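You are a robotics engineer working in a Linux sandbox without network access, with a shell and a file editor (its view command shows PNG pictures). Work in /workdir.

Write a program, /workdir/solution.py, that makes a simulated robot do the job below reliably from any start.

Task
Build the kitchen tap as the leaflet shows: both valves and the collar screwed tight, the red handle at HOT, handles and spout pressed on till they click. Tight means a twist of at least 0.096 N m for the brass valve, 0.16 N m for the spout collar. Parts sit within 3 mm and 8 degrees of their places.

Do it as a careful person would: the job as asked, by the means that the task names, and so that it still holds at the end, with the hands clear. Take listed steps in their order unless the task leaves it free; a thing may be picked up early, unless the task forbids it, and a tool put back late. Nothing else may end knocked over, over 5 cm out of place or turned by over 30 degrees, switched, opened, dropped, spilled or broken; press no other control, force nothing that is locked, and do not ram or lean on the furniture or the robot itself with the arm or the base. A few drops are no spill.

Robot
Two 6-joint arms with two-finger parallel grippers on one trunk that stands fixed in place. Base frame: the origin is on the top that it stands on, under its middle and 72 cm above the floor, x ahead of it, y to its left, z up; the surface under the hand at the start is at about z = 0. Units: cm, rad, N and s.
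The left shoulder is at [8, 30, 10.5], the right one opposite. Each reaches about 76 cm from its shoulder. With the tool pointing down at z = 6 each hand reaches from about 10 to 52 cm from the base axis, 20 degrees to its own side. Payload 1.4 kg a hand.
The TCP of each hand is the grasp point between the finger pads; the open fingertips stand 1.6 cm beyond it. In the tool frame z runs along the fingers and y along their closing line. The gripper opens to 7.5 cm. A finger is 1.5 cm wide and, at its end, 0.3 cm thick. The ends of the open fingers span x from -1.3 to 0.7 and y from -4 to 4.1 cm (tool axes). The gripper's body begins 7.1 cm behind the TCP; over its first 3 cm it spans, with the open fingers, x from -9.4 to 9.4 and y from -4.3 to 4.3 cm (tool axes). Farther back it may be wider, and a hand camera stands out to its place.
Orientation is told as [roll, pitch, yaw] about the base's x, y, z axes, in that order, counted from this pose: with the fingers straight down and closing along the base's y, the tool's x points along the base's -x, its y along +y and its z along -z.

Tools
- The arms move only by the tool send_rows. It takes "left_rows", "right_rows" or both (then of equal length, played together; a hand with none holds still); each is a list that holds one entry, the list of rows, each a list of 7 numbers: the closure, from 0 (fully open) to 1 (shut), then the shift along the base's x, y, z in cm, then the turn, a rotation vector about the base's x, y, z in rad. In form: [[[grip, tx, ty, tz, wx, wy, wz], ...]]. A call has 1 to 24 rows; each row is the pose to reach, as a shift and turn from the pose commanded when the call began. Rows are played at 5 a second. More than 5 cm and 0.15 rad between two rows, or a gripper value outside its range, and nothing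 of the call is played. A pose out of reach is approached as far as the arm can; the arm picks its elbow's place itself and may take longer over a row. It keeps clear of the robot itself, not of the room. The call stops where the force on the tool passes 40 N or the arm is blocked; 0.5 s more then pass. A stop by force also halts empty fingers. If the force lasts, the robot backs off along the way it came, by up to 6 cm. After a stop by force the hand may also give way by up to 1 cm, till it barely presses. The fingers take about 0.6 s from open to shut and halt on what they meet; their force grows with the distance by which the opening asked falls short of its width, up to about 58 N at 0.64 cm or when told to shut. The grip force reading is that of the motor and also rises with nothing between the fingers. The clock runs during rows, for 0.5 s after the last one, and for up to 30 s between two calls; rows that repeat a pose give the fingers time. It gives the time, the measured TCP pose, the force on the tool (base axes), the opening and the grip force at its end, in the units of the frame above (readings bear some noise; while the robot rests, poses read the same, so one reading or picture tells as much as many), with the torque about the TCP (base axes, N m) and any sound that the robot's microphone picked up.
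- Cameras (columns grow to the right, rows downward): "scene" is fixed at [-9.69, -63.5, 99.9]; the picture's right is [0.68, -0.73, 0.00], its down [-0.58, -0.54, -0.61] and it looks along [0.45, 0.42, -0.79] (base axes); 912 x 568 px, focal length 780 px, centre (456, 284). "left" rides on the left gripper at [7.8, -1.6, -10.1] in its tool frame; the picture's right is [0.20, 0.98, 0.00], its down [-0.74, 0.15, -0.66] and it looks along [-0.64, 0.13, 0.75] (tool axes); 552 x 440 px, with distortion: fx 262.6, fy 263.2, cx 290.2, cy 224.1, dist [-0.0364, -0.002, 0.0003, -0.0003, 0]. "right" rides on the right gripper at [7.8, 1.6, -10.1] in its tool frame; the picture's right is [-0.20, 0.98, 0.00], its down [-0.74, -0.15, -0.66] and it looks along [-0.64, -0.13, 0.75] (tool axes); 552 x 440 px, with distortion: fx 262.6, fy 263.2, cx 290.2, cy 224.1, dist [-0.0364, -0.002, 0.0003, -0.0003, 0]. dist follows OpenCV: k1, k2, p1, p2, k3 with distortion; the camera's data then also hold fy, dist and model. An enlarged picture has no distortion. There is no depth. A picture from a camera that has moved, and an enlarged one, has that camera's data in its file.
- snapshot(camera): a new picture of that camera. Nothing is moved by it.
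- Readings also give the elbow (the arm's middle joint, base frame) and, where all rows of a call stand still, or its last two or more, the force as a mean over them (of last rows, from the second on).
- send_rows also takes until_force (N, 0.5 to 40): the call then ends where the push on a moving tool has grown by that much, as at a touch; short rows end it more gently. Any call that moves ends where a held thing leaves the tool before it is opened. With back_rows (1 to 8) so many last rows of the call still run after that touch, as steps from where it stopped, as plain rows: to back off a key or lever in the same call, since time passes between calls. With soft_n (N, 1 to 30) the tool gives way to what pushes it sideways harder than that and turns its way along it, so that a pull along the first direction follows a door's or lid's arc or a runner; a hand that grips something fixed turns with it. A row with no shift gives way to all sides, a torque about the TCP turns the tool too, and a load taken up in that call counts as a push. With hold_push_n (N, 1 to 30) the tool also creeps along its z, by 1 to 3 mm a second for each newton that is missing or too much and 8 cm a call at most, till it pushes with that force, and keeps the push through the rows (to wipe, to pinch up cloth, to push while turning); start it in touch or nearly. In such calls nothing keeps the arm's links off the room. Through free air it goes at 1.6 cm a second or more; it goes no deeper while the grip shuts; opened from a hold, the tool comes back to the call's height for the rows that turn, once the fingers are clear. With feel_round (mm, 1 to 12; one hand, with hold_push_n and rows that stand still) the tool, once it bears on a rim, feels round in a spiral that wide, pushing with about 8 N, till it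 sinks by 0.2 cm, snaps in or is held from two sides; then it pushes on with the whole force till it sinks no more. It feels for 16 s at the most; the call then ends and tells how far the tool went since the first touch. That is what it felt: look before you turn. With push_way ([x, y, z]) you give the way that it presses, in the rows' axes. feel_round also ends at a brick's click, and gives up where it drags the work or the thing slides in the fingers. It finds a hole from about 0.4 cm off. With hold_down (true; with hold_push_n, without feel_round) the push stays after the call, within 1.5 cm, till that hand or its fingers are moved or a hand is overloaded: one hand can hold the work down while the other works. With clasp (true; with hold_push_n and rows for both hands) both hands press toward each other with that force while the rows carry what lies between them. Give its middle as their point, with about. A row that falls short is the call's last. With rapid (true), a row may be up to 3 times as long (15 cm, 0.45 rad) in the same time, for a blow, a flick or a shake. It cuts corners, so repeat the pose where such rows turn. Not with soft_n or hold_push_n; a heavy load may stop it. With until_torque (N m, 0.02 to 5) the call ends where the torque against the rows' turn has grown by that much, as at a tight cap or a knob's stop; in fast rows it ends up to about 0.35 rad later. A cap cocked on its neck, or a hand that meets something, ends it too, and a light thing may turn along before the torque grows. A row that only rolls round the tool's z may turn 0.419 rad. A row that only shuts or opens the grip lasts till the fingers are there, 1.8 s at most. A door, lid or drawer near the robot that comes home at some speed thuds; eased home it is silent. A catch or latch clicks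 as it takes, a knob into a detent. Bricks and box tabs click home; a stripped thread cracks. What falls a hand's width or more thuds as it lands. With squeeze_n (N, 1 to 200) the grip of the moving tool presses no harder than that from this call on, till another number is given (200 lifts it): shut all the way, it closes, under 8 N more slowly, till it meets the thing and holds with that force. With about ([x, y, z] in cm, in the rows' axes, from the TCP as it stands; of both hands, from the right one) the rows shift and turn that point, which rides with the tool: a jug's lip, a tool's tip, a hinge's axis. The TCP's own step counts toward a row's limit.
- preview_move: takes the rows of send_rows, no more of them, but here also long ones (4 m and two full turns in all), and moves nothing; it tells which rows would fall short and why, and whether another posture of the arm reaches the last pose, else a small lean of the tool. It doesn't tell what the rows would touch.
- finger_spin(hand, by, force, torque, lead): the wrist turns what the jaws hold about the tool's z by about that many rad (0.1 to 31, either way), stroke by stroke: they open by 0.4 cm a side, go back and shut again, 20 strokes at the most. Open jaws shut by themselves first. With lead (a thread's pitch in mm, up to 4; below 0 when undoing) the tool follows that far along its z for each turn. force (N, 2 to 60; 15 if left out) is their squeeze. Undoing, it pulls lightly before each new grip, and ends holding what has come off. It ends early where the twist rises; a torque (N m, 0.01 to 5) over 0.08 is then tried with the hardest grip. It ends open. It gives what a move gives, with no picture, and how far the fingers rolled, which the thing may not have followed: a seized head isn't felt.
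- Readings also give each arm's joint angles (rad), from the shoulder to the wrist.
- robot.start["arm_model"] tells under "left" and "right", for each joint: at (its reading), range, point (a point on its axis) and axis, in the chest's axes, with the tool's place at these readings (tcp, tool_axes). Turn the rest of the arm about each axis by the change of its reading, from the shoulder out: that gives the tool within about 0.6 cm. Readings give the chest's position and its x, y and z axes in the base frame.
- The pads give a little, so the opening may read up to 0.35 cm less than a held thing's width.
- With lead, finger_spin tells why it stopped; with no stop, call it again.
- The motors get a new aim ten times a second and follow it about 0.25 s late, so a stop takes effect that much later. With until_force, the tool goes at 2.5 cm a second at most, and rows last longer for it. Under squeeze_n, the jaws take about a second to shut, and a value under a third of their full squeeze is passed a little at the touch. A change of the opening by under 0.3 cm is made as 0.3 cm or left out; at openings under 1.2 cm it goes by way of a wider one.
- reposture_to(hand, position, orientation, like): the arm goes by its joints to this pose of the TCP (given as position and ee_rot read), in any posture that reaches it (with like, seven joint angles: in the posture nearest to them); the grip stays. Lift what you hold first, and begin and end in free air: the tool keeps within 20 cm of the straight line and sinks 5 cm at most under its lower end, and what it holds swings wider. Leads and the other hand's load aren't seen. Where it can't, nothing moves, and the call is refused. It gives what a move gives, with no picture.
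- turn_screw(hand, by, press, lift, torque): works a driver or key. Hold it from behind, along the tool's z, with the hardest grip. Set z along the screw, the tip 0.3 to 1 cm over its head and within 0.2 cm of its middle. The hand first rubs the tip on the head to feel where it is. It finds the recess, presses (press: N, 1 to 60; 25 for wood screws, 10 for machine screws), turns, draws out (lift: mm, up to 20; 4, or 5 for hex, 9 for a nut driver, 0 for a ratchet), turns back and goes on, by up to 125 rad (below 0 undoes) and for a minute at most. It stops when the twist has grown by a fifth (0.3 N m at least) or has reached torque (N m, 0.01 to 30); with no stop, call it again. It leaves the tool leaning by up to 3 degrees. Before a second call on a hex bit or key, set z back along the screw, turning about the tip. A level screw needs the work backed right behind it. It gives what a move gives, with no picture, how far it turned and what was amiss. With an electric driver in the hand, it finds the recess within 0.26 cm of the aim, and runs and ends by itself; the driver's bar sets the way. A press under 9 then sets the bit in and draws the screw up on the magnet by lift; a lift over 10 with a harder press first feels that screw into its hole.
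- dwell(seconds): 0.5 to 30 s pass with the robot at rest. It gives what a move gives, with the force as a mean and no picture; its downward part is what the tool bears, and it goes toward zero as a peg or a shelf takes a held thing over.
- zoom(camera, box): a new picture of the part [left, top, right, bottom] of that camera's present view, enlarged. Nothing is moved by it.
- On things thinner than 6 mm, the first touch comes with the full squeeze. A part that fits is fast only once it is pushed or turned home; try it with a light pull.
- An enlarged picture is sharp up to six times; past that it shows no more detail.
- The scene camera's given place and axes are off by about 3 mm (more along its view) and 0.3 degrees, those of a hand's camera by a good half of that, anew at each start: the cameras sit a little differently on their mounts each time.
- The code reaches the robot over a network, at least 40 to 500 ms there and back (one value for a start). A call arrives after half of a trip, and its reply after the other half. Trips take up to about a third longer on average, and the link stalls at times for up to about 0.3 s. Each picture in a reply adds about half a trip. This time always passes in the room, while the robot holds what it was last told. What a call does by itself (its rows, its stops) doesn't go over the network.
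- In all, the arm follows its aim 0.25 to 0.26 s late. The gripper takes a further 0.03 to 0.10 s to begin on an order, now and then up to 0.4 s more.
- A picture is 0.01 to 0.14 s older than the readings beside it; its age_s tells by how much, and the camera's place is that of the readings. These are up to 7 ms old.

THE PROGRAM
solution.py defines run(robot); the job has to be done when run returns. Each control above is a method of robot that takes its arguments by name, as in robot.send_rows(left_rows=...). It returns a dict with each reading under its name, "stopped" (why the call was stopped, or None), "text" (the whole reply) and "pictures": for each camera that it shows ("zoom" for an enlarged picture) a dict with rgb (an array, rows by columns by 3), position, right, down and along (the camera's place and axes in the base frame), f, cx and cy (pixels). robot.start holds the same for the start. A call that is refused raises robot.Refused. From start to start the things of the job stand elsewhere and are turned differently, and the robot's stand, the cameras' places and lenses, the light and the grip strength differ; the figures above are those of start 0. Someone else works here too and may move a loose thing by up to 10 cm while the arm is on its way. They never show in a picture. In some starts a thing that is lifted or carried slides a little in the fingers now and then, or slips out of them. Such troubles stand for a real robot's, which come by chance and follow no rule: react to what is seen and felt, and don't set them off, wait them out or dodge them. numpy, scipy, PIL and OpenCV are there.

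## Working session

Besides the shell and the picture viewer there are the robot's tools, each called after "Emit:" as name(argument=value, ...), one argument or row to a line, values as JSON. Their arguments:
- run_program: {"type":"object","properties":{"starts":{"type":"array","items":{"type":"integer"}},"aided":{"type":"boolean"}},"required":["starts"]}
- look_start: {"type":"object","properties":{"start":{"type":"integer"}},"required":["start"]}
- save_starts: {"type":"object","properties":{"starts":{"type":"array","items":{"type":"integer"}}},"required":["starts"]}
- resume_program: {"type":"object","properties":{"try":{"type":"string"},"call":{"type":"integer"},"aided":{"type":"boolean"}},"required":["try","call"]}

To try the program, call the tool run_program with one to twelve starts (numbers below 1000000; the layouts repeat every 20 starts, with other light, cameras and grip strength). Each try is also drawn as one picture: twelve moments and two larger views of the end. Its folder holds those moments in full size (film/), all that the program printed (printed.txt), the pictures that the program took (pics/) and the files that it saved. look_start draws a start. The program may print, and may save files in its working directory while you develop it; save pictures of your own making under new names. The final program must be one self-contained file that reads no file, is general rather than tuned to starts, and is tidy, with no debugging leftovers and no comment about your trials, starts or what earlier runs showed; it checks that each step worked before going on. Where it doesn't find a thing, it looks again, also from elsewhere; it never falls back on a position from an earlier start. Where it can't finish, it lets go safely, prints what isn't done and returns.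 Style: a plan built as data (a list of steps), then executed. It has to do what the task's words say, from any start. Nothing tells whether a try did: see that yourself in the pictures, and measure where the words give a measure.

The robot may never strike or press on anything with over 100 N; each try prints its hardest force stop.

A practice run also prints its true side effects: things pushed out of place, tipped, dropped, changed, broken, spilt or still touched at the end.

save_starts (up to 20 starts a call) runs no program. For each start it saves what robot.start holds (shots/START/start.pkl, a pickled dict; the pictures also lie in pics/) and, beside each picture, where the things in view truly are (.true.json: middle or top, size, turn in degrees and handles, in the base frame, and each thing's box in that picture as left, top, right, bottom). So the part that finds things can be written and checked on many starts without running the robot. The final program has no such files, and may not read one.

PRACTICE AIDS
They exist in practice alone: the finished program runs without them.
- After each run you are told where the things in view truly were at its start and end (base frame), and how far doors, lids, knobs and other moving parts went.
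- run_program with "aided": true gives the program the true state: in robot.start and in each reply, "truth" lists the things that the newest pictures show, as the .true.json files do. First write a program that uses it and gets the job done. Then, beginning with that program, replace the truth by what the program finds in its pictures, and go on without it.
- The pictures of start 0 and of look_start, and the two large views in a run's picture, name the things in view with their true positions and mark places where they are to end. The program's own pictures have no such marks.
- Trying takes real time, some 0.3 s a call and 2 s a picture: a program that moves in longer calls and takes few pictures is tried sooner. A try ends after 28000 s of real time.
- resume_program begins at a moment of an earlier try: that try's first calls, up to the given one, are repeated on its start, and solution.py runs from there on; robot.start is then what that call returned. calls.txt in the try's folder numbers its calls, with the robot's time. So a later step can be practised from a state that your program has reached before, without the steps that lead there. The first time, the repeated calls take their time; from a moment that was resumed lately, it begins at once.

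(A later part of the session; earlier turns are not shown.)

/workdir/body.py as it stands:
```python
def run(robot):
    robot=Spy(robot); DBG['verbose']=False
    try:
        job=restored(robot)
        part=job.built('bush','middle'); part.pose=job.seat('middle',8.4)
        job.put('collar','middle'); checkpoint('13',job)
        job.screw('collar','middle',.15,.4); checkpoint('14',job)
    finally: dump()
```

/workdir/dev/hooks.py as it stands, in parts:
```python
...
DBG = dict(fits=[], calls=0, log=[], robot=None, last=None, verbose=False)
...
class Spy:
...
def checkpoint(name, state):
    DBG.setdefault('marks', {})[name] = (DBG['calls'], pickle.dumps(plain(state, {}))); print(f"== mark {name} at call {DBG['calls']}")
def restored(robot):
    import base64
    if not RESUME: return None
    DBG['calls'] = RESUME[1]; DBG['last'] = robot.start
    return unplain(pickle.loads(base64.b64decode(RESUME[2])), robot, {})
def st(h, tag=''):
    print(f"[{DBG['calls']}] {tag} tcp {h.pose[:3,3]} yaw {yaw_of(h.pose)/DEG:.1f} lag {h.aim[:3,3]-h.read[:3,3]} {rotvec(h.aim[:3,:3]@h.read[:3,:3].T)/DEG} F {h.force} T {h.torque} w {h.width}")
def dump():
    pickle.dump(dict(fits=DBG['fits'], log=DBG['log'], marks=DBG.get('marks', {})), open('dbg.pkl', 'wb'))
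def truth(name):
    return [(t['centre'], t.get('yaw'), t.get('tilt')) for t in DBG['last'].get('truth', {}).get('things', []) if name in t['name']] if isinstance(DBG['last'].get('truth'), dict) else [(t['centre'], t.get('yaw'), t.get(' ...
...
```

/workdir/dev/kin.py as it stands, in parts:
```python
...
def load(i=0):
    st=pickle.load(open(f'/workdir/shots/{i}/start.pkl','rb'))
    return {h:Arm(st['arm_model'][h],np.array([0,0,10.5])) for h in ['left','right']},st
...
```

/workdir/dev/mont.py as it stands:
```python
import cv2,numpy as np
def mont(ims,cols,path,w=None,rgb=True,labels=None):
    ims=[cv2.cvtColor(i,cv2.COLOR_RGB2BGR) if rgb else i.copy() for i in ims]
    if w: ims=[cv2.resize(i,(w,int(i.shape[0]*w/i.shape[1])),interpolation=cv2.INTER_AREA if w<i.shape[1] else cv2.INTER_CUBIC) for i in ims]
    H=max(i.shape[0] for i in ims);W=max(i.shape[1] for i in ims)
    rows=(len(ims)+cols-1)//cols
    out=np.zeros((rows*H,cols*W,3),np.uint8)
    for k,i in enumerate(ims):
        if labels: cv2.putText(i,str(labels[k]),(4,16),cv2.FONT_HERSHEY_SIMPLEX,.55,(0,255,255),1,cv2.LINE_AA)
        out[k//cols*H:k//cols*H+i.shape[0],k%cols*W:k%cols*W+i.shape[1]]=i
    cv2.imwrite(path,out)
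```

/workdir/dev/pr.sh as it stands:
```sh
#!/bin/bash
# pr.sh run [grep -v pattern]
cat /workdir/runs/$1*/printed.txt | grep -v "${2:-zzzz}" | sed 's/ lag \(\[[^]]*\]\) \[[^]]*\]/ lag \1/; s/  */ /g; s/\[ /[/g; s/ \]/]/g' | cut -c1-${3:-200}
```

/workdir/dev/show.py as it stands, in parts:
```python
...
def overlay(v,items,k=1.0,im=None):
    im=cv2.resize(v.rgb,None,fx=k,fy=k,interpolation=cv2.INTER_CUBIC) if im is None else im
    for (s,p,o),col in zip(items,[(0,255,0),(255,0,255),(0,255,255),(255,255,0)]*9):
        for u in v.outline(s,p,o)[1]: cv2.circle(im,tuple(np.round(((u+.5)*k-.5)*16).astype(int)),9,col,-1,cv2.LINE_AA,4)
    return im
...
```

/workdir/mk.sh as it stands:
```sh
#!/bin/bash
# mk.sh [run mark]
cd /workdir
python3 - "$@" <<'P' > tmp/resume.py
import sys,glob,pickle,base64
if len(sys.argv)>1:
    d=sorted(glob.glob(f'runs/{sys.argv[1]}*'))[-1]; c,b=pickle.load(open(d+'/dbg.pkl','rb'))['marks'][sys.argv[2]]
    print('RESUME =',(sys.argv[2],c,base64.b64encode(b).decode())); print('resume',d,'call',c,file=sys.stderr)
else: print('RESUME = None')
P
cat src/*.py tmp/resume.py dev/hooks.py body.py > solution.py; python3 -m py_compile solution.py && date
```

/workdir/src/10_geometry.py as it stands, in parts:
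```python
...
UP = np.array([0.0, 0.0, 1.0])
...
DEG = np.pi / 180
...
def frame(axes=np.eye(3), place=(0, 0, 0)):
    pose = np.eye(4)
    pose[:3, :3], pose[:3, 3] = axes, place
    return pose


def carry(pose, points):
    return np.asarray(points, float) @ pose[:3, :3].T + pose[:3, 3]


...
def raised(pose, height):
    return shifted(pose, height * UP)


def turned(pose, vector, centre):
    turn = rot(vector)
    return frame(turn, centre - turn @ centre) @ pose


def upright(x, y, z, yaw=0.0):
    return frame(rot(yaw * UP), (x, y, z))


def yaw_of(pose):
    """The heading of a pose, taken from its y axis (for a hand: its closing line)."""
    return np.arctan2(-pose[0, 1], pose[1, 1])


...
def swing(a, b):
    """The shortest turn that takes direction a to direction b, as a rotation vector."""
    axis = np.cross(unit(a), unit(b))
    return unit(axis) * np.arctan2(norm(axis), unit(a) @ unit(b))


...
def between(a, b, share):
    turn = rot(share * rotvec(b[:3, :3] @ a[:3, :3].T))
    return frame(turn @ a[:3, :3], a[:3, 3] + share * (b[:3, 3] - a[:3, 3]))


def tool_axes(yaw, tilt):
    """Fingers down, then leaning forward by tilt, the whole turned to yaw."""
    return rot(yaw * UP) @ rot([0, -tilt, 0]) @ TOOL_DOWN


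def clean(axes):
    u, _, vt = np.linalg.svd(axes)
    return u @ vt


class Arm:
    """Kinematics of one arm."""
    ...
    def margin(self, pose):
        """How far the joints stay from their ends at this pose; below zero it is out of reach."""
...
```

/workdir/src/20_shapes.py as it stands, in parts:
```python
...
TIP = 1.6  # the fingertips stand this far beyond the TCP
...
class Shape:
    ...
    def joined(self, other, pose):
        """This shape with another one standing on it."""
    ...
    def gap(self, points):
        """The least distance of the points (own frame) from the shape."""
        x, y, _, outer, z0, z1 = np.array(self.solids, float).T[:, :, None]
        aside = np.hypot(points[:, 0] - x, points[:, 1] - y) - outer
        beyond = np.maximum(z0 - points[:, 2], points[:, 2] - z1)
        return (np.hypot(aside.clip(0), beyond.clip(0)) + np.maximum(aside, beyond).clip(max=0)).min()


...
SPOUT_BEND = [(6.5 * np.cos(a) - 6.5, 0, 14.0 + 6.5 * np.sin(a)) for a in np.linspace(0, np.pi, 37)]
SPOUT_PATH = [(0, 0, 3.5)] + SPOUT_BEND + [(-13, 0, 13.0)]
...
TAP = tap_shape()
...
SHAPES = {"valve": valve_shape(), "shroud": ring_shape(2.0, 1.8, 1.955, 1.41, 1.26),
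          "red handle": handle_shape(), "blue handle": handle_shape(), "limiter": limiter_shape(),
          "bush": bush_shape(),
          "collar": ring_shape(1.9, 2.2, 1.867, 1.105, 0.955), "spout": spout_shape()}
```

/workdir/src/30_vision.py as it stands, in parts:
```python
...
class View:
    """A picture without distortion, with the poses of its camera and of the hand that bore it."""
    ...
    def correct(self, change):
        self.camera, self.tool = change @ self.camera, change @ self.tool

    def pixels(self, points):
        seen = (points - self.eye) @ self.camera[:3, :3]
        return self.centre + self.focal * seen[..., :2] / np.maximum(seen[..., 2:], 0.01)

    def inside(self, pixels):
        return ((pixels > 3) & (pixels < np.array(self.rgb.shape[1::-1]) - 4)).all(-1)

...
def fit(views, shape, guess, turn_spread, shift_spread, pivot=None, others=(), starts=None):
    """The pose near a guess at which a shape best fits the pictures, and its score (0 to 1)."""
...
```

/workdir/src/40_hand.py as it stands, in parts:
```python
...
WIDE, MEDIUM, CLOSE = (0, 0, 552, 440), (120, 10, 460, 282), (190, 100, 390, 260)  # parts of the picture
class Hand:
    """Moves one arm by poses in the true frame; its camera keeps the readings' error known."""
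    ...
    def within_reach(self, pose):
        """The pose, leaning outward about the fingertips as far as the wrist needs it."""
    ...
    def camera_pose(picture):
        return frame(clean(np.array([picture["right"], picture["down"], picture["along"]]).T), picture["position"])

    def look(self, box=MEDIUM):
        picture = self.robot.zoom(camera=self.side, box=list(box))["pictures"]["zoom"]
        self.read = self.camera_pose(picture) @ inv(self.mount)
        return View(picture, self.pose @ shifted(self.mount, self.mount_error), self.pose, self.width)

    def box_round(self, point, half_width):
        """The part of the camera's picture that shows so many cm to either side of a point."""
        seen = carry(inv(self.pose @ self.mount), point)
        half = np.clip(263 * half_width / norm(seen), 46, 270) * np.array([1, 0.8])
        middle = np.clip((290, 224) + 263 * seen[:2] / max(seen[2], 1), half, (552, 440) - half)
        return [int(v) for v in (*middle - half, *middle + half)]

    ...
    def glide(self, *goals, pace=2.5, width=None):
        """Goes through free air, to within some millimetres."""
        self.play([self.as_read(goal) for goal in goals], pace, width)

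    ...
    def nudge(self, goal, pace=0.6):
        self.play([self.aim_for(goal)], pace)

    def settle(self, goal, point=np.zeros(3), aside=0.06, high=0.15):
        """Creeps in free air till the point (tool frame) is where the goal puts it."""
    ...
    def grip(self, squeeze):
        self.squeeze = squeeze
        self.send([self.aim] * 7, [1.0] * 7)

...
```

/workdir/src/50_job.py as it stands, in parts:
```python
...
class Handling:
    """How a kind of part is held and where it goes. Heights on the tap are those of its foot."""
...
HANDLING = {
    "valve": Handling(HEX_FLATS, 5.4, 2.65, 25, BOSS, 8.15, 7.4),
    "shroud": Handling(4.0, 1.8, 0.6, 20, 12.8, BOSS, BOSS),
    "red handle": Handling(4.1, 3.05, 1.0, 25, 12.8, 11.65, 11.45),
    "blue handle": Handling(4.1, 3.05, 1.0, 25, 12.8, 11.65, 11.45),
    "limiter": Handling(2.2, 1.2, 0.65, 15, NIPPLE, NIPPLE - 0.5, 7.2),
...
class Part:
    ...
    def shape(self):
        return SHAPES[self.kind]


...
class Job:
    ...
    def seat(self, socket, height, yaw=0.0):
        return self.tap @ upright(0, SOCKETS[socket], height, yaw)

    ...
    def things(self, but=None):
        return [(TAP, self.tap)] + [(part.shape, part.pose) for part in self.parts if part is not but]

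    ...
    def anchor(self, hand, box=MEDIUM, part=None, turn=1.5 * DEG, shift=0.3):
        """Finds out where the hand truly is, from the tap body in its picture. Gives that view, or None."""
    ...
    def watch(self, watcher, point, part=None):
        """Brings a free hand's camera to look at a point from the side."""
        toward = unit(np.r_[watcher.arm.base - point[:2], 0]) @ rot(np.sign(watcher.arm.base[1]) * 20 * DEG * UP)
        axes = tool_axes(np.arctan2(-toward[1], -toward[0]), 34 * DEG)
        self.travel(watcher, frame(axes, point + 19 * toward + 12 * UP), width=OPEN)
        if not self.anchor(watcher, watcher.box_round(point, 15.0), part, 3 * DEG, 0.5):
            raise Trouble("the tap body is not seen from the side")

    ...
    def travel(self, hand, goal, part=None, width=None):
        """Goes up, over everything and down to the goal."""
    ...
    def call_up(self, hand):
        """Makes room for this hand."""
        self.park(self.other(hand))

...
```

Emit:
resume_program(
  try="017_start5",
  call=659,
  aided=true,
)

```text
start 5: the program ran to its end; ended at 1501 s after 145 calls; force stops 0; side effects: none; picture: runs/018_start5/film.png
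truly, at the start (base frame, cm): valve shroud middle [24.0, -26.8, 2.1], turned -90.0 degrees; flow limiter middle [25.0, -13.0, 1.8], turned -90.0 degrees; spout bush middle [25.0, -5.5, 2.6], turned -90.0 degrees; brass valve middle [35.5, 13.0, 3.9], turned -90.0 degrees; red tap handle middle [42.5, 19.7, 2.7], turned -90.0 degrees; brass valve middle [42.8, 13.0, 3.9], turned -90.0 degrees; blue tap handle middle [38.3, 25.7, 2.7], turned -90.0 degrees; spout collar middle [25.0, 2.0, 2.3], turned -90.0 degrees; swan neck spout middle [33.2, -27.0, 3.4], turned -125.0 degrees; tap leaflet middle [58.6, -43.6, 13.3], turned -93.0 degrees; tap body middle [36.5, -4.0, 6.0], turned -90.0 degrees; tap kit board middle [32.5, -4.0, 1.4], turned -90.0 degrees; vice jaw middle [41.4, 64.0, 9.3], slid to -0.2 (shut -0.2, open 5.5); worktop end piece middle [72.0, 45.0, 19.4], turned 0.0 degrees; vice handle middle [29.3, 64.0, 5.7], turned to 0.0 degrees (shut 0.0, open 4900.0); orange t-shirt middle [7.7, -59.7, 4.4], its own corners (two of the hem, then the upper outer ends) [[-1.7, -60.5, 0.3], [8.7, -57.9, 0.2], [-0.4, -72.6, 1.2], [0.8, -53.8, 0.1]], the middle of its top edge [18.7, -62.9, 0.5], 12% lying open
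truly, at the end (base frame, cm): valve shroud middle [36.6, 4.6, 10.5], turned -96.0 degrees; valve shroud middle [36.5, -12.4, 10.5], turned -52.0 degrees; spout bush middle [36.6, -4.0, 9.8], turned -100.0 degrees; red tap handle middle [36.6, 4.5, 13.0], turned -113.0 degrees; blue tap handle middle [36.6, -12.5, 13.0], turned -135.0 degrees; spout collar middle [36.6, -4.0, 10.5], turned -127.0 degrees; swan neck spout middle [33.3, -27.0, 3.4], turned -127.0 degrees; tap body middle [36.6, -4.0, 6.0], turned -90.0 degrees; tap kit board middle [32.5, -4.0, 1.4], turned -90.0 degrees; vice handle middle [29.3, 64.0, 5.7], turned to 0.0 degrees (shut 0.0, open 4900.0); vice jaw middle [41.4, 64.0, 9.3], slid to -0.2 (shut -0.2, open 5.5)
truly, parts that move: vice jaw slides from -2 (shut) to 55 (open) mm: -2 at the start, -2 to -2 on the way, -2 at the end; vice handle turns from 0 (shut) to 4900 (open) degrees: 0 at the start, 0 to 0 on the way, 0 at the end
6.5  -4.   11.07] lean 0.0 true ([36.6, -3.9, 11.1], 110.0, 0) [ 0.38 -0.13  0.12 -0.02] 0.07 3.72
stroke 1 238 est [36.5  -4.   11.02] lean 0.0 true ([36.6, -3.9, 11.0], -10.0, 0) [ 0.28 -0.04 -0.03 -0.01] 0.09 3.72
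stroke 2 357 est [36.5  -4.   10.97] lean 0.0 true ([36.6, -3.9, 11.0], -129.0, 0) [ 0.15 -0.14  0.13 -0.01] 0.08 3.72
    est [36.5  -4.   10.86] lean 0.0 true ([36.6, -3.9, 11.0], -129.0, 0)
stroke 3 476 est [36.5  -4.   10.81] lean 0.0 true ([36.6, -3.9, 10.9], 110.0, 0) [ 0.03 -0.1   0.24 -0.02] 0.08 3.72
stroke 4 595 est [36.5  -4.   10.76] lean 0.0 true ([36.6, -3.9, 10.9], -10.0, 0) [-0.13 -0.13  0.16 -0.02] 0.09 3.76
stroke 5 713 est [36.5  -4.   10.71] lean 0.0 true ([36.6, -3.9, 10.8], -129.0, 0) [-0.13 -0.18  0.12 -0.02] 0.05 3.72
    est [36.5 -4.  10.7] lean 0.0 true ([36.6, -3.9, 10.8], -129.0, 0)
stroke 6 832 est [36.5  -4.   10.65] lean 0.0 true ([36.6, -4.0, 10.8], 111.0, 0) [-0.11 -0.2   0.2  -0.01] 0.1 3.72
stroke 7 951 est [36.5 -4.  10.6] lean 0.0 true ([36.6, -4.0, 10.7], -10.0, 0) [-0.15 -0.14  0.13 -0.01] 0.07 3.72
stroke 8 1070 est [36.5  -4.   10.55] lean 0.0 true ([36.6, -4.0, 10.7], -130.0, 0) [-0.13 -0.18  0.2  -0.02] 0.13 3.72
    est [36.5  -4.   10.57] lean 0.0 true ([36.6, -4.0, 10.7], -130.0, 0)
stroke 9 1189 est [36.5  -4.   10.52] lean 0.0 true ([36.6, -4.0, 10.6], 110.0, 0) [-0.19 -0.12  0.26 -0.02] 0.09 3.72
stroke 10 1307 est [36.5  -4.   10.47] lean 0.0 true ([36.6, -4.0, 10.6], -9.0, 0) [-0.14 -0.18  0.19 -0.02] 0.11 3.76
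   [796] send_rows: stopped in row 16 (right hand): the torque grew by the amount asked; the commanded pose is now the measured one ['stopped in row 16 (right hand): the torque grew by the amount asked; the commanded pose is now the measured one']
stroke 11 1422 est [36.5  -4.   10.42] lean 0.0 true ([36.6, -4.0, 10.5], -125.0, 0) [0. 0. 0. 0.] -0.1 3.72
tighten est [36.5  -4.   10.42] lean 0.0 true ([36.6, -4.0, 10.5], -125.0, 0) -1.0854080791666678 0.11
tighten est [36.5  -4.   10.42] lean 0.0 true ([36.6, -4.0, 10.5], -125.0, 0) -1.8843354718403529 0.19
tighten est [36.5  -4.   10.42] lean 0.0 true ([36.6, -4.0, 10.5], -126.0, 0) -2.0678572113426745 0.24
tighten est [36.5  -4.   10.42] lean 0.0 true ([36.6, -4.0, 10.5], -127.0, 0) -2.3511233827576383 0.21
[803] tight est [36.5  -4.   10.39] lean 0.0 true ([36.6, -4.0, 10.5], -127.0, 0) tcp [36.3  -3.91 11.67] yaw -22.4 lag [-0.   -0.04 -0.04] [-0.08  0.31 -0.96] F [-0.2  0.1 -0.4] T [-0.02 -0.03  0.04] w 5.52
== mark 14 at call 804
```

```bash
cd /workdir; dev/pr.sh 018 "zzz" 170 | head -40
```

```text
plan collar middle right [12. 89.27 40.42]
[678] took est [25.42 1.29 3.86] lean 1.4 true ([25.1, 1.8, 3.8], -90.0, 1) tcp [25.44 1.14 5.28] yaw 89.4 lag [0.41 0.2 0.84] F [-1.3 0.5 -2.7] T [0.02 0. 0.01] w 3.72
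 cross est [36.64 -4.07 13.26] lean 0.6 true ([36.7, -4.0, 13.3], -139.0, 1) est [36.62 -4.08 13.27] lean 1.0 true ([36.7, -4.0, 13.3], -139.0, 1) [([36.6, -3.9, 6.0], -9
[700] lined est [36.48 -3.97 12.55] lean 1.1 true ([36.6, -3.8, 12.6], -139.0, 1) tcp [36.37 -4.07 13.96] yaw 40.2 lag [0.04 0.11 0.18] F [2. 2.1 0.3] T [0.01 -0.01 0.] w
[701] lower [-0.04 -0.03 1.54] tcp [36.36 -4.1 13.45] yaw 40.2 lag [0.07 0.14 0.29] F [1.4 2.4 0.6] T [-0.04 -0.02 0.02] w 3.72
[702] lower [-0.01 -0.05 1.15] tcp [36.39 -4.11 13.06] yaw 40.1 lag [0.07 0.17 0.28] F [2.4 1.9 0.7] T [-0.07 0.01 0.03] w 3.72
[703] lower [-0.04 -0.04 0.65] tcp [36.37 -4.09 12.56] yaw 40.1 lag [0.1 0.18 0.38] F [3.3 2.7 2.1] T [-0.07 0.01 0.02] w 3.72
[704] lower [-0.01 -0.09 0.59] tcp [36.39 -4.15 12.5] yaw 40.1 lag [0.1 0.27 0.04] F [2.9 1.8 2.8] T [0.02 0.15 0.] w 3.72
[705] lower [-0.03 -0.05 0.57] tcp [36.36 -4.12 12.48] yaw 40.1 lag [0.14 0.3 -0.34] F [4. 2.1 5.5] T [0.06 0.13 0.02] w 3.72
[706] lower [-0.01 -0.04 0.54] tcp [36.36 -4.12 12.45] yaw 40.1 lag [0.16 0.34 -0.71] F [2.4 0.7 5.6] T [0.01 0.12 0.01] w 3.72
[707] lower [-0.04 -0.02 0.51] tcp [36.32 -4.11 12.41] yaw 40.1 lag [0.21 0.36 -1.07] F [2. 1.5 7.3] T [0.02 0.09 0.03] w 3.72
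[711] put short 0.51 est [36.5 -4. 11.07] lean 0.0 true ([36.6, -3.9, 11.1], -139.0, 0) tcp [36.41 -4.1 12.48] yaw 40.1 lag [-0.07 0.04 -0.08] F [1.9 1. 1.3] T [-0.01 0.0
== mark 13 at call 712
 est [36.5 -4. 11.12] lean 0.0 true ([36.6, -3.9, 11.1], -139.0, 0)
stroke 0 119 est [36.5 -4. 11.07] lean 0.0 true ([36.6, -3.9, 11.1], 110.0, 0) [0.38 -0.13 0.12 -0.02] 0.07 3.72
stroke 1 238 est [36.5 -4. 11.02] lean 0.0 true ([36.6, -3.9, 11.0], -10.0, 0) [0.28 -0.04 -0.03 -0.01] 0.09 3.72
stroke 2 357 est [36.5 -4. 10.97] lean 0.0 true ([36.6, -3.9, 11.0], -129.0, 0) [0.15 -0.14 0.13 -0.01] 0.08 3.72
 est [36.5 -4. 10.86] lean 0.0 true ([36.6, -3.9, 11.0], -129.0, 0)
stroke 3 476 est [36.5 -4. 10.81] lean 0.0 true ([36.6, -3.9, 10.9], 110.0, 0) [0.03 -0.1 0.24 -0.02] 0.08 3.72
stroke 4 595 est [36.5 -4. 10.76] lean 0.0 true ([36.6, -3.9, 10.9], -10.0, 0) [-0.13 -0.13 0.16 -0.02] 0.09 3.76
stroke 5 713 est [36.5 -4. 10.71] lean 0.0 true ([36.6, -3.9, 10.8], -129.0, 0) [-0.13 -0.18 0.12 -0.02] 0.05 3.72
 est [36.5 -4. 10.7] lean 0.0 true ([36.6, -3.9, 10.8], -129.0, 0)
stroke 6 832 est [36.5 -4. 10.65] lean 0.0 true ([36.6, -4.0, 10.8], 111.0, 0) [-0.11 -0.2 0.2 -0.01] 0.1 3.72
stroke 7 951 est [36.5 -4. 10.6] lean 0.0 true ([36.6, -4.0, 10.7], -10.0, 0) [-0.15 -0.14 0.13 -0.01] 0.07 3.72
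stroke 8 1070 est [36.5 -4. 10.55] lean 0.0 true ([36.6, -4.0, 10.7], -130.0, 0) [-0.13 -0.18 0.2 -0.02] 0.13 3.72
 est [36.5 -4. 10.57] lean 0.0 true ([36.6, -4.0, 10.7], -130.0, 0)
stroke 9 1189 est [36.5 -4. 10.52] lean 0.0 true ([36.6, -4.0, 10.6], 110.0, 0) [-0.19 -0.12 0.26 -0.02] 0.09 3.72
stroke 10 1307 est [36.5 -4. 10.47] lean 0.0 true ([36.6, -4.0, 10.6], -9.0, 0) [-0.14 -0.18 0.19 -0.02] 0.11 3.76
 [796] send_rows: stopped in row 16 (right hand): the torque grew by the amount asked; the commanded pose is now the measured one ['stopped in row 16 (right hand): the to
stroke 11 1422 est [36.5 -4. 10.42] lean 0.0 true ([36.6, -4.0, 10.5], -125.0, 0) [0. 0. 0. 0.] -0.1 3.72
tighten est [36.5 -4. 10.42] lean 0.0 true ([36.6, -4.0, 10.5], -125.0, 0) -1.0854080791666678 0.11
tighten est [36.5 -4. 10.42] lean 0.0 true ([36.6, -4.0, 10.5], -125.0, 0) -1.8843354718403529 0.19
tighten est [36.5 -4. 10.42] lean 0.0 true ([36.6, -4.0, 10.5], -126.0, 0) -2.0678572113426745 0.24
tighten est [36.5 -4. 10.42] lean 0.0 true ([36.6, -4.0, 10.5], -127.0, 0) -2.3511233827576383 0.21
[803] tight est [36.5 -4. 10.39] lean 0.0 true ([36.6, -4.0, 10.5], -127.0, 0) tcp [36.3 -3.91 11.67] yaw -22.4 lag [-0. -0.04 -0.04] F [-0.2 0.1 -0.4] T [-0.02 -0.03 0.0
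== mark 14 at call 804
```

```bash
cd /workdir && cat > tmp/t10.py <<'E'
import sys; sys.path.insert(0,'dev')
from show import *
SP=frame(np.array([[0,0,1],[1,0,0],[0,1,0.]]),(22.45,-20.5,3.4))
out=[]
for r in ['005_start5','006_start7']:
    for e in pickle.load(open(f'runs/{r}/log.pkl','rb')):
        p=e.get('pic')
        if not isinstance(p,dict) or 'rgb' not in p: continue
        v=View(p,Hand.camera_pose(p));u=v.pixels(carry(SP,SPOUT_PATH+[(0,0,0)]))
        if v.inside(u).mean()>.5: out.append((r,e['tag'],v));print(r,e['tag'],e['h'],round(v.focal),v.eye,v.inside(u).mean().round(2))
ims=[]
for r,t,v in out[:6]:
    P,s=fit([v],SHAPES['spout'],SP,.04,.8);ims.append(overlay(v,[(SHAPES['spout'],P,())],1));print(s)
mont(ims,3,'tmp/a.png',w=500)
E
python3 tmp/t10.py
```

```text
005_start5 b left 238 [27.6  10.2  21.84] 0.95
005_start5 c left 238 [27.43  9.94 21.81] 0.95
005_start5 c left 238 [27.75  9.77 21.57] 0.95
005_start5 c left 238 [27.64  9.88 21.37] 0.95
005_start5 d left 238 [31.73 14.36 20.66] 1.0
005_start5 e left 238 [27.56  9.81 21.61] 0.95
005_start5 g right 238 [ 22.9  -25.26  22.73] 0.95
005_start5 g right 238 [ 27.3  -16.22  22.74] 0.72
005_start5 g right 238 [ 18.68 -12.32  23.24] 0.62
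005_start5 g right 238 [ 16.22 -18.1   12.83] 0.62
006_start7 footW right 238 [ 13.94 -22.51  16.37] 1.0
006_start7 valveW left 238 [25.99 16.84 17.31] 0.7
0.4819634606392485
0.5030383937600174
0.4990871976092246
0.5025522001024725
0.5645431685539565
0.5032544034609752
```

View /workdir/tmp/a.png

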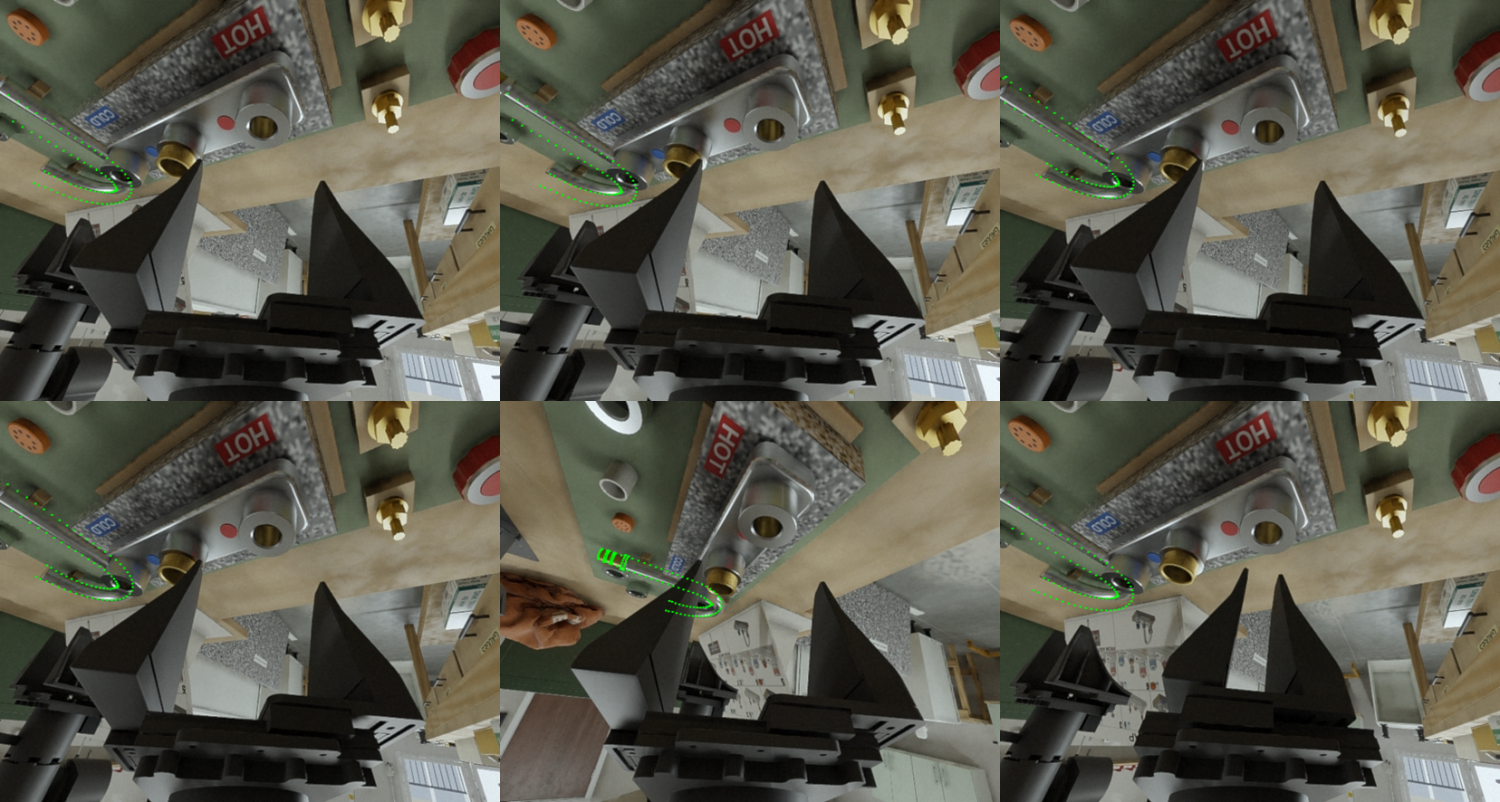

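```bash
cd /workdir && sed -i 's/out\[:6\]/[out[i] for i in (6,9,10)]/; s/ims.append(overlay(v,\[(SHAPES\[.spout.\],P,())\],1))/ims.append(overlay(v,[(SHAPES["spout"],P,())],1)[:300])/; s/,w=500//' tmp/t10.py && python3 tmp/t10.py | tail -3
```

```text
0.5468069436581824
0.4824555983467318
0.5336890498648682
```

View /workdir/tmp/a.png

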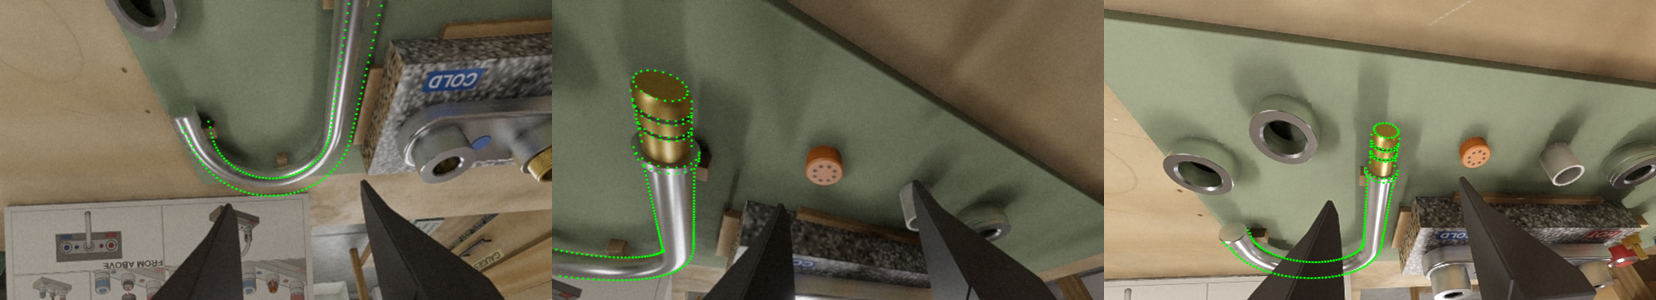

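```bash
cd /workdir && cat > tmp/t11.py <<'E'
import sys; sys.path.insert(0,'dev')
from show import *
S=pickle.load(open('shots/5/start.pkl','rb'))
chest=frame(clean(np.array(S["chest axes"]).T),S["chest position"]);arms={s:Arm(S['arm_model'][s],chest) for s in('left','right')}
SP=frame(np.array([[0,0,1],[1,0,0],[0,1,0.]]),(22.45,-20.5,3.4));T=upright(36.5,-4,0)
A=TAP.joined(SHAPES['collar'],upright(0,0,9.4))
for y in (8.5,-8.5): A=A.joined(SHAPES['shroud'],upright(0,y,9.6)).joined(SHAPES['red handle'],upright(0,y,11.45))
def dense(w):
    P=[]
    for z in np.linspace(TIP,-4.6,25):
        th=np.interp(z,(-3.5,-1,TIP),(1.5,.65,.3));b=np.interp(z,(-4.6,-.5,TIP),(-10,-2.4,-.6))
        P+=[(x,s*(w/2+y),z) for x in np.linspace(b,.7,20) for y in (0,th) for s in(1,-1)]
    P+=[(x,y,z) for x in np.linspace(-9.4,9.4,19) for y in np.linspace(-4.3,4.3,9) for z in(-7.1,-10,-13)]
    P+=[(x,y,z) for x in (6,8,10.5) for y in (-2.5,0,2.5) for z in(-9,-11,-13)]
    return np.array(P)
ARC=np.array(SPOUT_BEND[4:]+[(-13,0,z) for z in (13.5,13,12.5,12)])
def arcgap(G,w): return norm(carry(G,dense(w))[:,None]-ARC[None],axis=2).min()-1
def grasp(g,heading,tilt):
    "tool pose in the spout's frame"
    ax=tool_axes(heading,tilt);return frame(ax,np.array([0,0,g])-(TIP-.9)*ax[:,2])
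cam=np.array([7.8,1.6,-10.1]);CA=np.array([[-.2,.98,0],[-.74,-.15,-.66],[-.64,-.13,.75]])
def row(G,p): s=CA@(carry(inv(G),p)-cam);return 224+263*s[1]/s[2]
if __name__=='__main__':
  for g in (6.5,7.5):
    for tilt in (60,68,75):
      for roll in (0,20,35):
        G=grasp(g,(-90+roll)*DEG,tilt*DEG);P=SP@G
        print(f'g{g} t{tilt} r{roll} arc {arcgap(G,3.4):.1f} {arcgap(G,2):.1f} pick m {arms["right"].margin(P):.2f} {arms["right"].margin(raised(P,8)):.2f} tap {A.gap(carry(inv(T)@P,dense(3.4))):.1f} board {carry(P,dense(3.4))[:,2].min()-1.2:.1f} rows foot {row(G,(0,0,0)):.0f} -2: {row(G,(0,0,-2)):.0f}',end=' | ')
        for h in (-10,5,20,35):
            Q=T@upright(0,0,8.9,(h+90-roll)*DEG)@G
            print(f'h{h} m {min(arms["right"].margin(Q),arms["right"].margin(raised(Q,5))):.2f} c {A.gap(carry(inv(T)@Q,dense(3.4))):.1f}',end='; ')
        print()
  for g in (5,7,9):
    for tilt in (45,60,75):
      print('left g',g,'tilt',tilt,end=': ')
      for h in (-60,-45,-30,-15,0):
        G=grasp(g,h*DEG,tilt*DEG);Q=T@upright(0,0,8.6)@G
        print(f'h{h} m {arms["left"].margin(Q):.2f} c {A.gap(carry(inv(T)@Q,dense(3.4))):.1f} arc {arcgap(G,3.4):.1f}',end='; ')
      print()
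E
python3 tmp/t11.py
```

```text
g6.5 t60 r0 arc -0.4 -0.8 pick m 0.09 -0.20 tap 0.6 board 1.1 rows foot 63 -2: 15 | h-10 m 0.61 c 2.7; h5 m 0.82 c 2.7; h20 m 0.89 c 2.7; h35 m 0.84 c 2.7; 
g6.5 t60 r20 arc -0.1 -0.6 pick m 0.13 -0.15 tap 0.9 board 0.5 rows foot 63 -2: 15 | h-10 m 0.61 c 2.7; h5 m 0.82 c 2.7; h20 m 0.89 c 2.7; h35 m 0.84 c 2.7; 
g6.5 t60 r35 arc -0.1 -0.5 pick m 0.11 -0.16 tap 1.2 board 0.0 rows foot 63 -2: 15 | h-10 m 0.61 c 2.7; h5 m 0.82 c 2.7; h20 m 0.89 c 2.7; h35 m 0.84 c 2.7; 
g6.5 t68 r0 arc 0.3 0.1 pick m 0.21 -0.08 tap 0.8 board 1.1 rows foot 56 -2: 0 | h-10 m 0.48 c 2.8; h5 m 0.72 c 2.8; h20 m 0.73 c 2.8; h35 m 0.68 c 2.8; 
g6.5 t68 r20 arc -0.2 -0.2 pick m 0.27 -0.02 tap 1.5 board 0.5 rows foot 56 -2: 0 | h-10 m 0.48 c 2.8; h5 m 0.72 c 2.8; h20 m 0.73 c 2.8; h35 m 0.68 c 2.8; 
g6.5 t68 r35 arc -0.3 -0.5 pick m 0.26 -0.03 tap 2.1 board 0.2 rows foot 56 -2: 0 | h-10 m 0.48 c 2.8; h5 m 0.72 c 2.8; h20 m 0.73 c 2.8; h35 m 0.68 c 2.8; 
g6.5 t75 r0 arc 1.5 1.3 pick m 0.32 0.02 tap 1.0 board 1.2 rows foot 53 -2: -10 | h-10 m 0.37 c 2.9; h5 m 0.64 c 2.9; h20 m 0.61 c 2.9; h35 m 0.55 c 2.5; 
g6.5 t75 r20 arc 1.1 1.1 pick m 0.39 0.09 tap 2.0 board 0.6 rows foot 53 -2: -10 | h-10 m 0.37 c 2.9; h5 m 0.64 c 2.9; h20 m 0.61 c 2.9; h35 m 0.55 c 2.5; 
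g6.5 t75 r35 arc 0.8 0.8 pick m 0.39 0.09 tap 2.5 board 0.2 rows foot 53 -2: -10 | h-10 m 0.37 c 2.9; h5 m 0.64 c 2.9; h20 m 0.61 c 2.9; h35 m 0.55 c 2.5; 
g7.5 t60 r0 arc -0.7 -0.8 pick m 0.06 -0.22 tap 0.8 board 1.1 rows foot 39 -2: -10 | h-10 m 0.61 c 3.7; h5 m 0.82 c 3.7; h20 m 0.92 c 3.7; h35 m 0.87 c 3.7; 
g7.5 t60 r20 arc -0.4 -0.8 pick m 0.11 -0.17 tap 0.9 board 0.5 rows foot 39 -2: -10 | h-10 m 0.61 c 3.7; h5 m 0.82 c 3.7; h20 m 0.92 c 3.7; h35 m 0.87 c 3.7; 
g7.5 t60 r35 arc -0.6 -0.7 pick m 0.09 -0.18 tap 1.2 board 0.0 rows foot 39 -2: -10 | h-10 m 0.61 c 3.7; h5 m 0.82 c 3.7; h20 m 0.92 c 3.7; h35 m 0.87 c 3.7; 
g7.5 t68 r0 arc 0.1 0.0 pick m 0.19 -0.10 tap 0.8 board 1.1 rows foot 29 -2: -30 | h-10 m 0.48 c 3.8; h5 m 0.72 c 3.8; h20 m 0.77 c 3.8; h35 m 0.71 c 3.1; 
g7.5 t68 r20 arc -0.5 -0.5 pick m 0.25 -0.04 tap 1.4 board 0.5 rows foot 29 -2: -30 | h-10 m 0.48 c 3.8; h5 m 0.72 c 3.8; h20 m 0.77 c 3.8; h35 m 0.71 c 3.1; 
g7.5 t68 r35 arc -0.8 -0.7 pick m 0.24 -0.05 tap 2.1 board 0.2 rows foot 29 -2: -30 | h-10 m 0.48 c 3.8; h5 m 0.72 c 3.8; h20 m 0.77 c 3.8; h35 m 0.71 c 3.1; 
g7.5 t75 r0 arc 1.3 1.0 pick m 0.30 0.00 tap 1.0 board 1.2 rows foot 22 -2: -46 | h-10 m 0.37 c 3.9; h5 m 0.64 c 3.9; h20 m 0.64 c 3.9; h35 m 0.58 c 2.7; 
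g7.5 t75 r20 arc 0.8 0.8 pick m 0.38 0.07 tap 2.0 board 0.6 rows foot 22 -2: -46 | h-10 m 0.37 c 3.9; h5 m 0.64 c 3.9; h20 m 0.64 c 3.9; h35 m 0.58 c 2.7; 
g7.5 t75 r35 arc 0.3 0.3 pick m 0.37 0.07 tap 2.2 board 0.2 rows foot 22 -2: -46 | h-10 m 0.37 c 3.9; h5 m 0.64 c 3.9; h20 m 0.64 c 3.9; h35 m 0.58 c 2.7; 
left g 5 tilt 45: h-60 m 1.06 c 0.9 arc -0.6; h-45 m 1.08 c 0.9 arc -0.6; h-30 m 1.03 c 0.9 arc -0.8; h-15 m 0.90 c 0.9 arc -0.7; h0 m 0.68 c 0.9 arc -0.7; 
left g 5 tilt 60: h-60 m 0.99 c -0.3 arc 0.4; h-45 m 0.97 c 0.9 arc 0.4; h-30 m 1.02 c 0.9 arc -0.6; h-15 m 0.88 c 0.9 arc -0.5; h0 m 0.66 c 0.9 arc -0.5; 
left g 5 tilt 75: h-60 m 0.71 c -0.9 arc 1.6; h-45 m 0.69 c 0.7 arc 1.5; h-30 m 0.74 c 1.1 arc 0.7; h-15 m 0.74 c 1.1 arc -0.6; h0 m 0.45 c 1.1 arc -0.3; 
left g 7 tilt 45: h-60 m 0.98 c 2.2 arc -0.7; h-45 m 1.00 c 2.9 arc -0.8; h-30 m 0.95 c 2.9 arc -0.7; h-15 m 0.82 c 2.9 arc -0.7; h0 m 0.60 c 2.9 arc -0.9; 
left g 7 tilt 60: h-60 m 1.05 c 0.6 arc -0.2; h-45 m 1.03 c 2.0 arc -0.7; h-30 m 1.08 c 2.9 arc -0.9; h-15 m 0.88 c 2.9 arc -0.8; h0 m 0.66 c 2.9 arc -0.9; 
left g 7 tilt 75: h-60 m 0.76 c -0.5 arc 0.7; h-45 m 0.74 c 1.1 arc 0.3; h-30 m 0.79 c 2.9 arc 0.1; h-15 m 0.74 c 3.1 arc -0.8; h0 m 0.45 c 3.1 arc -1.0; 
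left g 9 tilt 45: h-60 m 0.90 c 3.6 arc -0.8; h-45 m 0.92 c 4.8 arc -0.6; h-30 m 0.87 c 4.9 arc -0.8; h-15 m 0.74 c 4.9 arc -0.8; h0 m 0.51 c 4.9 arc -0.9; 
left g 9 tilt 60: h-60 m 1.12 c 1.5 arc -0.7; h-45 m 1.10 c 3.0 arc -0.5; h-30 m 1.15 c 4.9 arc -0.8; h-15 m 0.88 c 4.9 arc -0.8; h0 m 0.66 c 4.9 arc -0.9; 
left g 9 tilt 75: h-60 m 0.81 c -0.1 arc -0.4; h-45 m 0.79 c 1.5 arc -0.5; h-30 m 0.84 c 3.7 arc -0.8; h-15 m 0.74 c 5.0 arc -0.8; h0 m 0.45 c 5.1 arc -0.9; 
```

```bash
cd /workdir && cat > dev/spout.py <<'E'
HANDLING['spout']=Handling(2.0,21.5,6.5,200,11.6,9.6,8.6)
def spout_grasp(height,heading,tilt):
    axes=tool_axes(heading,tilt); return frame(axes,height*UP-(TIP-.9)*axes[:,2])
def levelled(part,pose):
    up=part.pose[2,:3]; mid=carry(pose,part.shape.middle)
    level=turned(pose,swing(pose[:3,:3]@up,UP),mid)
    return raised(level,carry(part.pose,part.shape.middle)[2]-mid[2])
def see_spout(job,hand,part,lean,shift):
    view=hand.look(WIDE)
    pose,score=fit([view],part.shape,part.pose,lean,shift,others=job.things(part))
    level=levelled(part,pose); hand.correct(level@inv(pose)); part.pose=level
    hand.look(hand.box_round(carry(part.pose,3*UP),5))
def sp(pose):
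    return f"est foot {pose[:3,3]} mid {carry(pose,[-6.45,0,10.75])} z {pose[:3,2]} yaw {yaw_of(pose)/DEG:.1f} true {truth('swan')}"
def pick_spout(job):
    hand=job.hands[1]; part=next(p for p in job.parts if p.kind=='spout')
    G=spout_grasp(6.7,-80*DEG,76*DEG)
    job.call_up(hand)
    job.travel(hand,raised(part.pose@G,4),width=4.2)
    job.anchor(hand,WIDE,turn=3*DEG,shift=.6)
    see_spout(job,hand,part,3*DEG,.5); st(hand,sp(part.pose))
    hand.settle(raised(part.pose@G,1.8),TIP*UP,.25,.6)
    see_spout(job,hand,part,1.5*DEG,.3); st(hand,sp(part.pose))
    hand.settle(raised(part.pose@G,.3),TIP*UP,.1,.2)
    see_spout(job,hand,part,1.5*DEG,.3); st(hand,sp(part.pose))
    hand.settle(part.pose@G,TIP*UP,.1,.2)
    hand.hold=inv(hand.pose)@part.pose; hand.grip(200); st(hand,'grip '+sp(hand.pose@hand.hold))
    hand.nudge(raised(hand.pose,3))
    pose,score=fit([hand.look(WIDE)],part.shape,hand.pose@hand.hold,2*DEG,.2,hand.pose[:3,3],others=job.things(part))
    hand.hold=inv(hand.pose)@pose; st(hand,'lifted '+sp(pose))
    goal=job.seat('middle',13.6,90*DEG)@inv(hand.hold)
    hand.glide(hand.within_reach(raised(hand.pose,4)),hand.within_reach(raised(between(hand.pose,goal,.4),7)),raised(goal,4),pace=2)
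    hand.glide(goal,pace=1); st(hand,'over '+sp(hand.pose@hand.hold))
    checkpoint('15',job)
def line_spout(job):
    hand,watcher=job.hands[1],job.hands[0]; part=next(p for p in job.parts if p.kind=='spout')
    job.watch(watcher,carry(job.tap,13*UP),part)
    for height in (12.8,12.2,12.2):
        side=job.anchor(watcher,watcher.box_round(carry(job.tap,17*UP),20),part,.5*DEG,.2)
        own=job.anchor(hand,WIDE,part,2*DEG,.5)
        if own is None: own=hand.look(WIDE); print('no own anchor')
        pose,score=fit([side,own],part.shape,hand.pose@hand.hold,2*DEG,.3,others=job.things(part))
        hand.hold=inv(hand.pose)@pose; st(hand,sp(pose))
        watcher.look(watcher.box_round(carry(job.tap,13*UP),6))
        hand.settle(job.seat('middle',height,90*DEG)@inv(hand.hold),hand.hold[:3,3],.06,.3)
    checkpoint('16',job)
E
cat dev/spout.py - > body.py <<'E'
def run(robot):
    robot=Spy(robot); DBG['verbose']=True
    try:
        job=restored(robot)
        pick_spout(job); line_spout(job)
    finally: dump()
E
./mk.sh 018 14
```

```text
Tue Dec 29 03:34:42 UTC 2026resume runs/018_start5 call 804
```

Emit:
resume_program(
  try="018_start5",
  call=804,
  aided=true,
)

```text
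start 5: the program ran to its end; ended at 1548 s after 36 calls; force stops 0; side effects: faucet spout is still touched; picture: runs/019_start5/film.png
truly, at the start (base frame, cm): valve shroud middle [24.0, -26.8, 2.1], turned -90.0 degrees; flow limiter middle [25.0, -13.0, 1.8], turned -90.0 degrees; spout bush middle [25.0, -5.5, 2.6], turned -90.0 degrees; brass valve middle [35.5, 13.0, 3.9], turned -90.0 degrees; red tap handle middle [42.5, 19.7, 2.7], turned -90.0 degrees; brass valve middle [42.8, 13.0, 3.9], turned -90.0 degrees; blue tap handle middle [38.3, 25.7, 2.7], turned -90.0 degrees; spout collar middle [25.0, 2.0, 2.3], turned -90.0 degrees; swan neck spout middle [33.2, -27.0, 3.4], turned -125.0 degrees; tap leaflet middle [58.6, -43.6, 13.3], turned -93.0 degrees; tap body middle [36.5, -4.0, 6.0], turned -90.0 degrees; tap kit board middle [32.5, -4.0, 1.4], turned -90.0 degrees; vice jaw middle [41.4, 64.0, 9.3], slid to -0.2 (shut -0.2, open 5.5); worktop end piece middle [72.0, 45.0, 19.4], turned 0.0 degrees; vice handle middle [29.3, 64.0, 5.7], turned to 0.0 degrees (shut 0.0, open 4900.0); orange t-shirt middle [7.7, -59.7, 4.4], its own corners (two of the hem, then the upper outer ends) [[-1.7, -60.5, 0.3], [8.7, -57.9, 0.2], [-0.4, -72.6, 1.2], [0.8, -53.8, 0.1]], the middle of its top edge [18.7, -62.9, 0.5], 12% lying open
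truly, at the end (base frame, cm): valve shroud middle [36.6, 4.6, 10.5], turned -96.0 degrees; valve shroud middle [36.5, -12.4, 10.5], turned -52.0 degrees; spout bush middle [36.6, -4.0, 9.8], turned -100.0 degrees; brass valve middle [36.6, -12.5, 10.1], turned -114.0 degrees; red tap handle middle [36.6, 4.5, 13.0], turned -113.0 degrees; brass valve middle [36.6, 4.5, 10.1], turned -100.0 degrees; blue tap handle middle [36.6, -12.5, 13.0], turned -135.0 degrees; spout collar middle [36.6, -4.0, 10.5], turned -127.0 degrees; swan neck spout middle [36.4, -10.5, 23.0], turned 0.0 degrees; tap body middle [36.6, -4.0, 6.0], turned -90.0 degrees; tap kit board middle [32.5, -4.0, 1.4], turned -90.0 degrees
truly, parts that move: vice jaw slides from -2 (shut) to 55 (open) mm: -2 at the start, -2 to -2 on the way, -2 at the end; vice handle turns from 0 (shut) to 4900 (open) degrees: 0 at the start, 0 to 0 on the way, 0 at the end
.01 0.  ] yaw 81.9 true [([33.3, -27.0, 3.4], -127.0, 90)] tcp [ 28.95 -19.34   4.73] yaw 6.3 lag [-0.06 -0.01 -0.12] [-0.26 -0.42  0.38] F [0.9 0.  0. ] T [ 0.01  0.05 -0.05] w 4.2
[819] grip est foot [ 22.25 -19.93   3.37] mid [ 33.03 -26.33   3.37] z [1. 0. 0.] yaw 140.1 true [([33.4, -26.8, 3.5], -108.0, 90)] tcp [ 29.06 -19.98   4.05] yaw 0.6 lag [-0.1  -0.01 -0.14] [-0.26  0.64 -0.64] F [0.4 0.9 1.1] T [-0.01 -0.06  0.06] w 1.92
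   fit#3 [821] spout 0.65 d=[0.04 0.03 0.05] rot=[0.06 0.17 0.34]
[821] lifted est foot [ 21.93 -20.03   5.75] mid [ 32.74 -26.37   5.42] z [ 1.    0.01 -0.03] yaw -82.0 true [([33.0, -26.9, 5.4], -152.0, 92)] tcp [ 28.72 -20.08   6.15] yaw 0.3 lag [0.24 0.09 0.76] [ 0.17 -1.16 -0.56] F [ 0.6 -0.3 -3.7] T [0.04 0.12 0.02] w 1.88
[823] over est foot [35.9  -4.21 12.57] mid [ 36.36 -10.38  23.48] z [0.04 0.03 1.  ] yaw 90.6 true [([35.9, -10.8, 25.2], 1.0, 4)] tcp [35.52 -4.16 19.36] yaw 10.6 lag [0.35 0.04 1.01] [ 1.47 -2.1  -0.57] F [ 0.4  0.5 -0.8] T [0.06 0.05 0.03] w 1.88
== mark 15 at call 823
   fit#4 [826] tap 0.60 d=[-0.03  0.05  0.11] rot=[-0.1  -0.28  0.01]
   fit#5 [827] tap 0.59 d=[-0.02  0.04  0.02] rot=[0.06 0.05 0.12]
   fit#6 [828] tap 0.64 d=[ 0.86  0.33 -1.62] rot=[-0.39 -0.33 -0.41]
   fit#7 [827] spout 0.69 d=[ 0.1   0.   -0.03] rot=[-0.15  1.82 -0.04]
[828] est foot [34.95 -4.67 14.17] mid [ 35.84 -10.87  25.03] z [0.07 0.02 1.  ] yaw 90.8 true [([35.9, -10.8, 25.1], 1.0, 4)] tcp [34.66 -4.65 20.98] yaw 10.9 lag [0.42 0.1  1.02] [ 1.53 -2.07 -0.48] F [ 0.4  0.5 -0.8] T [0.06 0.05 0.03] w 1.88
   fit#8 [832] tap 0.61 d=[ 0.02 -0.01  0.  ] rot=[-0.07 -0.06 -0.04]
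   fit#9 [833] tap 0.69 d=[ 0.09  0.08 -0.06] rot=[0.1  0.06 0.15]
   fit#10 [832] spout 0.66 d=[ 0.    0.01 -0.  ] rot=[-0.27  0.46 -0.  ]
[833] est foot [36.33 -4.07 12.94] mid [ 36.32 -10.51  23.7 ] z [-0.  0.  1.] yaw 90.1 true [([36.3, -10.5, 23.8], 0.0, 1)] tcp [35.51 -4.22 19.71] yaw 10.1 lag [0.4  0.07 0.89] [ 1.22 -1.61 -0.69] F [ 0.6 -0.3 -1. ] T [0.11 0.05 0.01] w 1.88
   fit#11 [837] tap 0.60 d=[-0.02  0.05  0.02] rot=[0.02 0.02 0.08]
   fit#12 [838] tap 0.68 d=[ 0.   -0.08 -0.  ] rot=[ 0.01  0.06 -0.13]
   fit#13 [837] spout 0.68 d=[-0.01 -0.   -0.  ] rot=[0.05 0.13 0.01]
[838] est foot [36.35 -4.01 12.16] mid [ 36.37 -10.45  22.91] z [-0.  0.  1.] yaw 90.1 true [([36.4, -10.5, 23.0], 0.0, 1)] tcp [35.56 -4.16 18.92] yaw 10.1 lag [0.46 0.1  0.87] [ 1.24 -1.6  -0.58] F [ 1.  -0.7 -0.5] T [ 0.07  0.06 -0.01] w 1.88
== mark 16 at call 840
```

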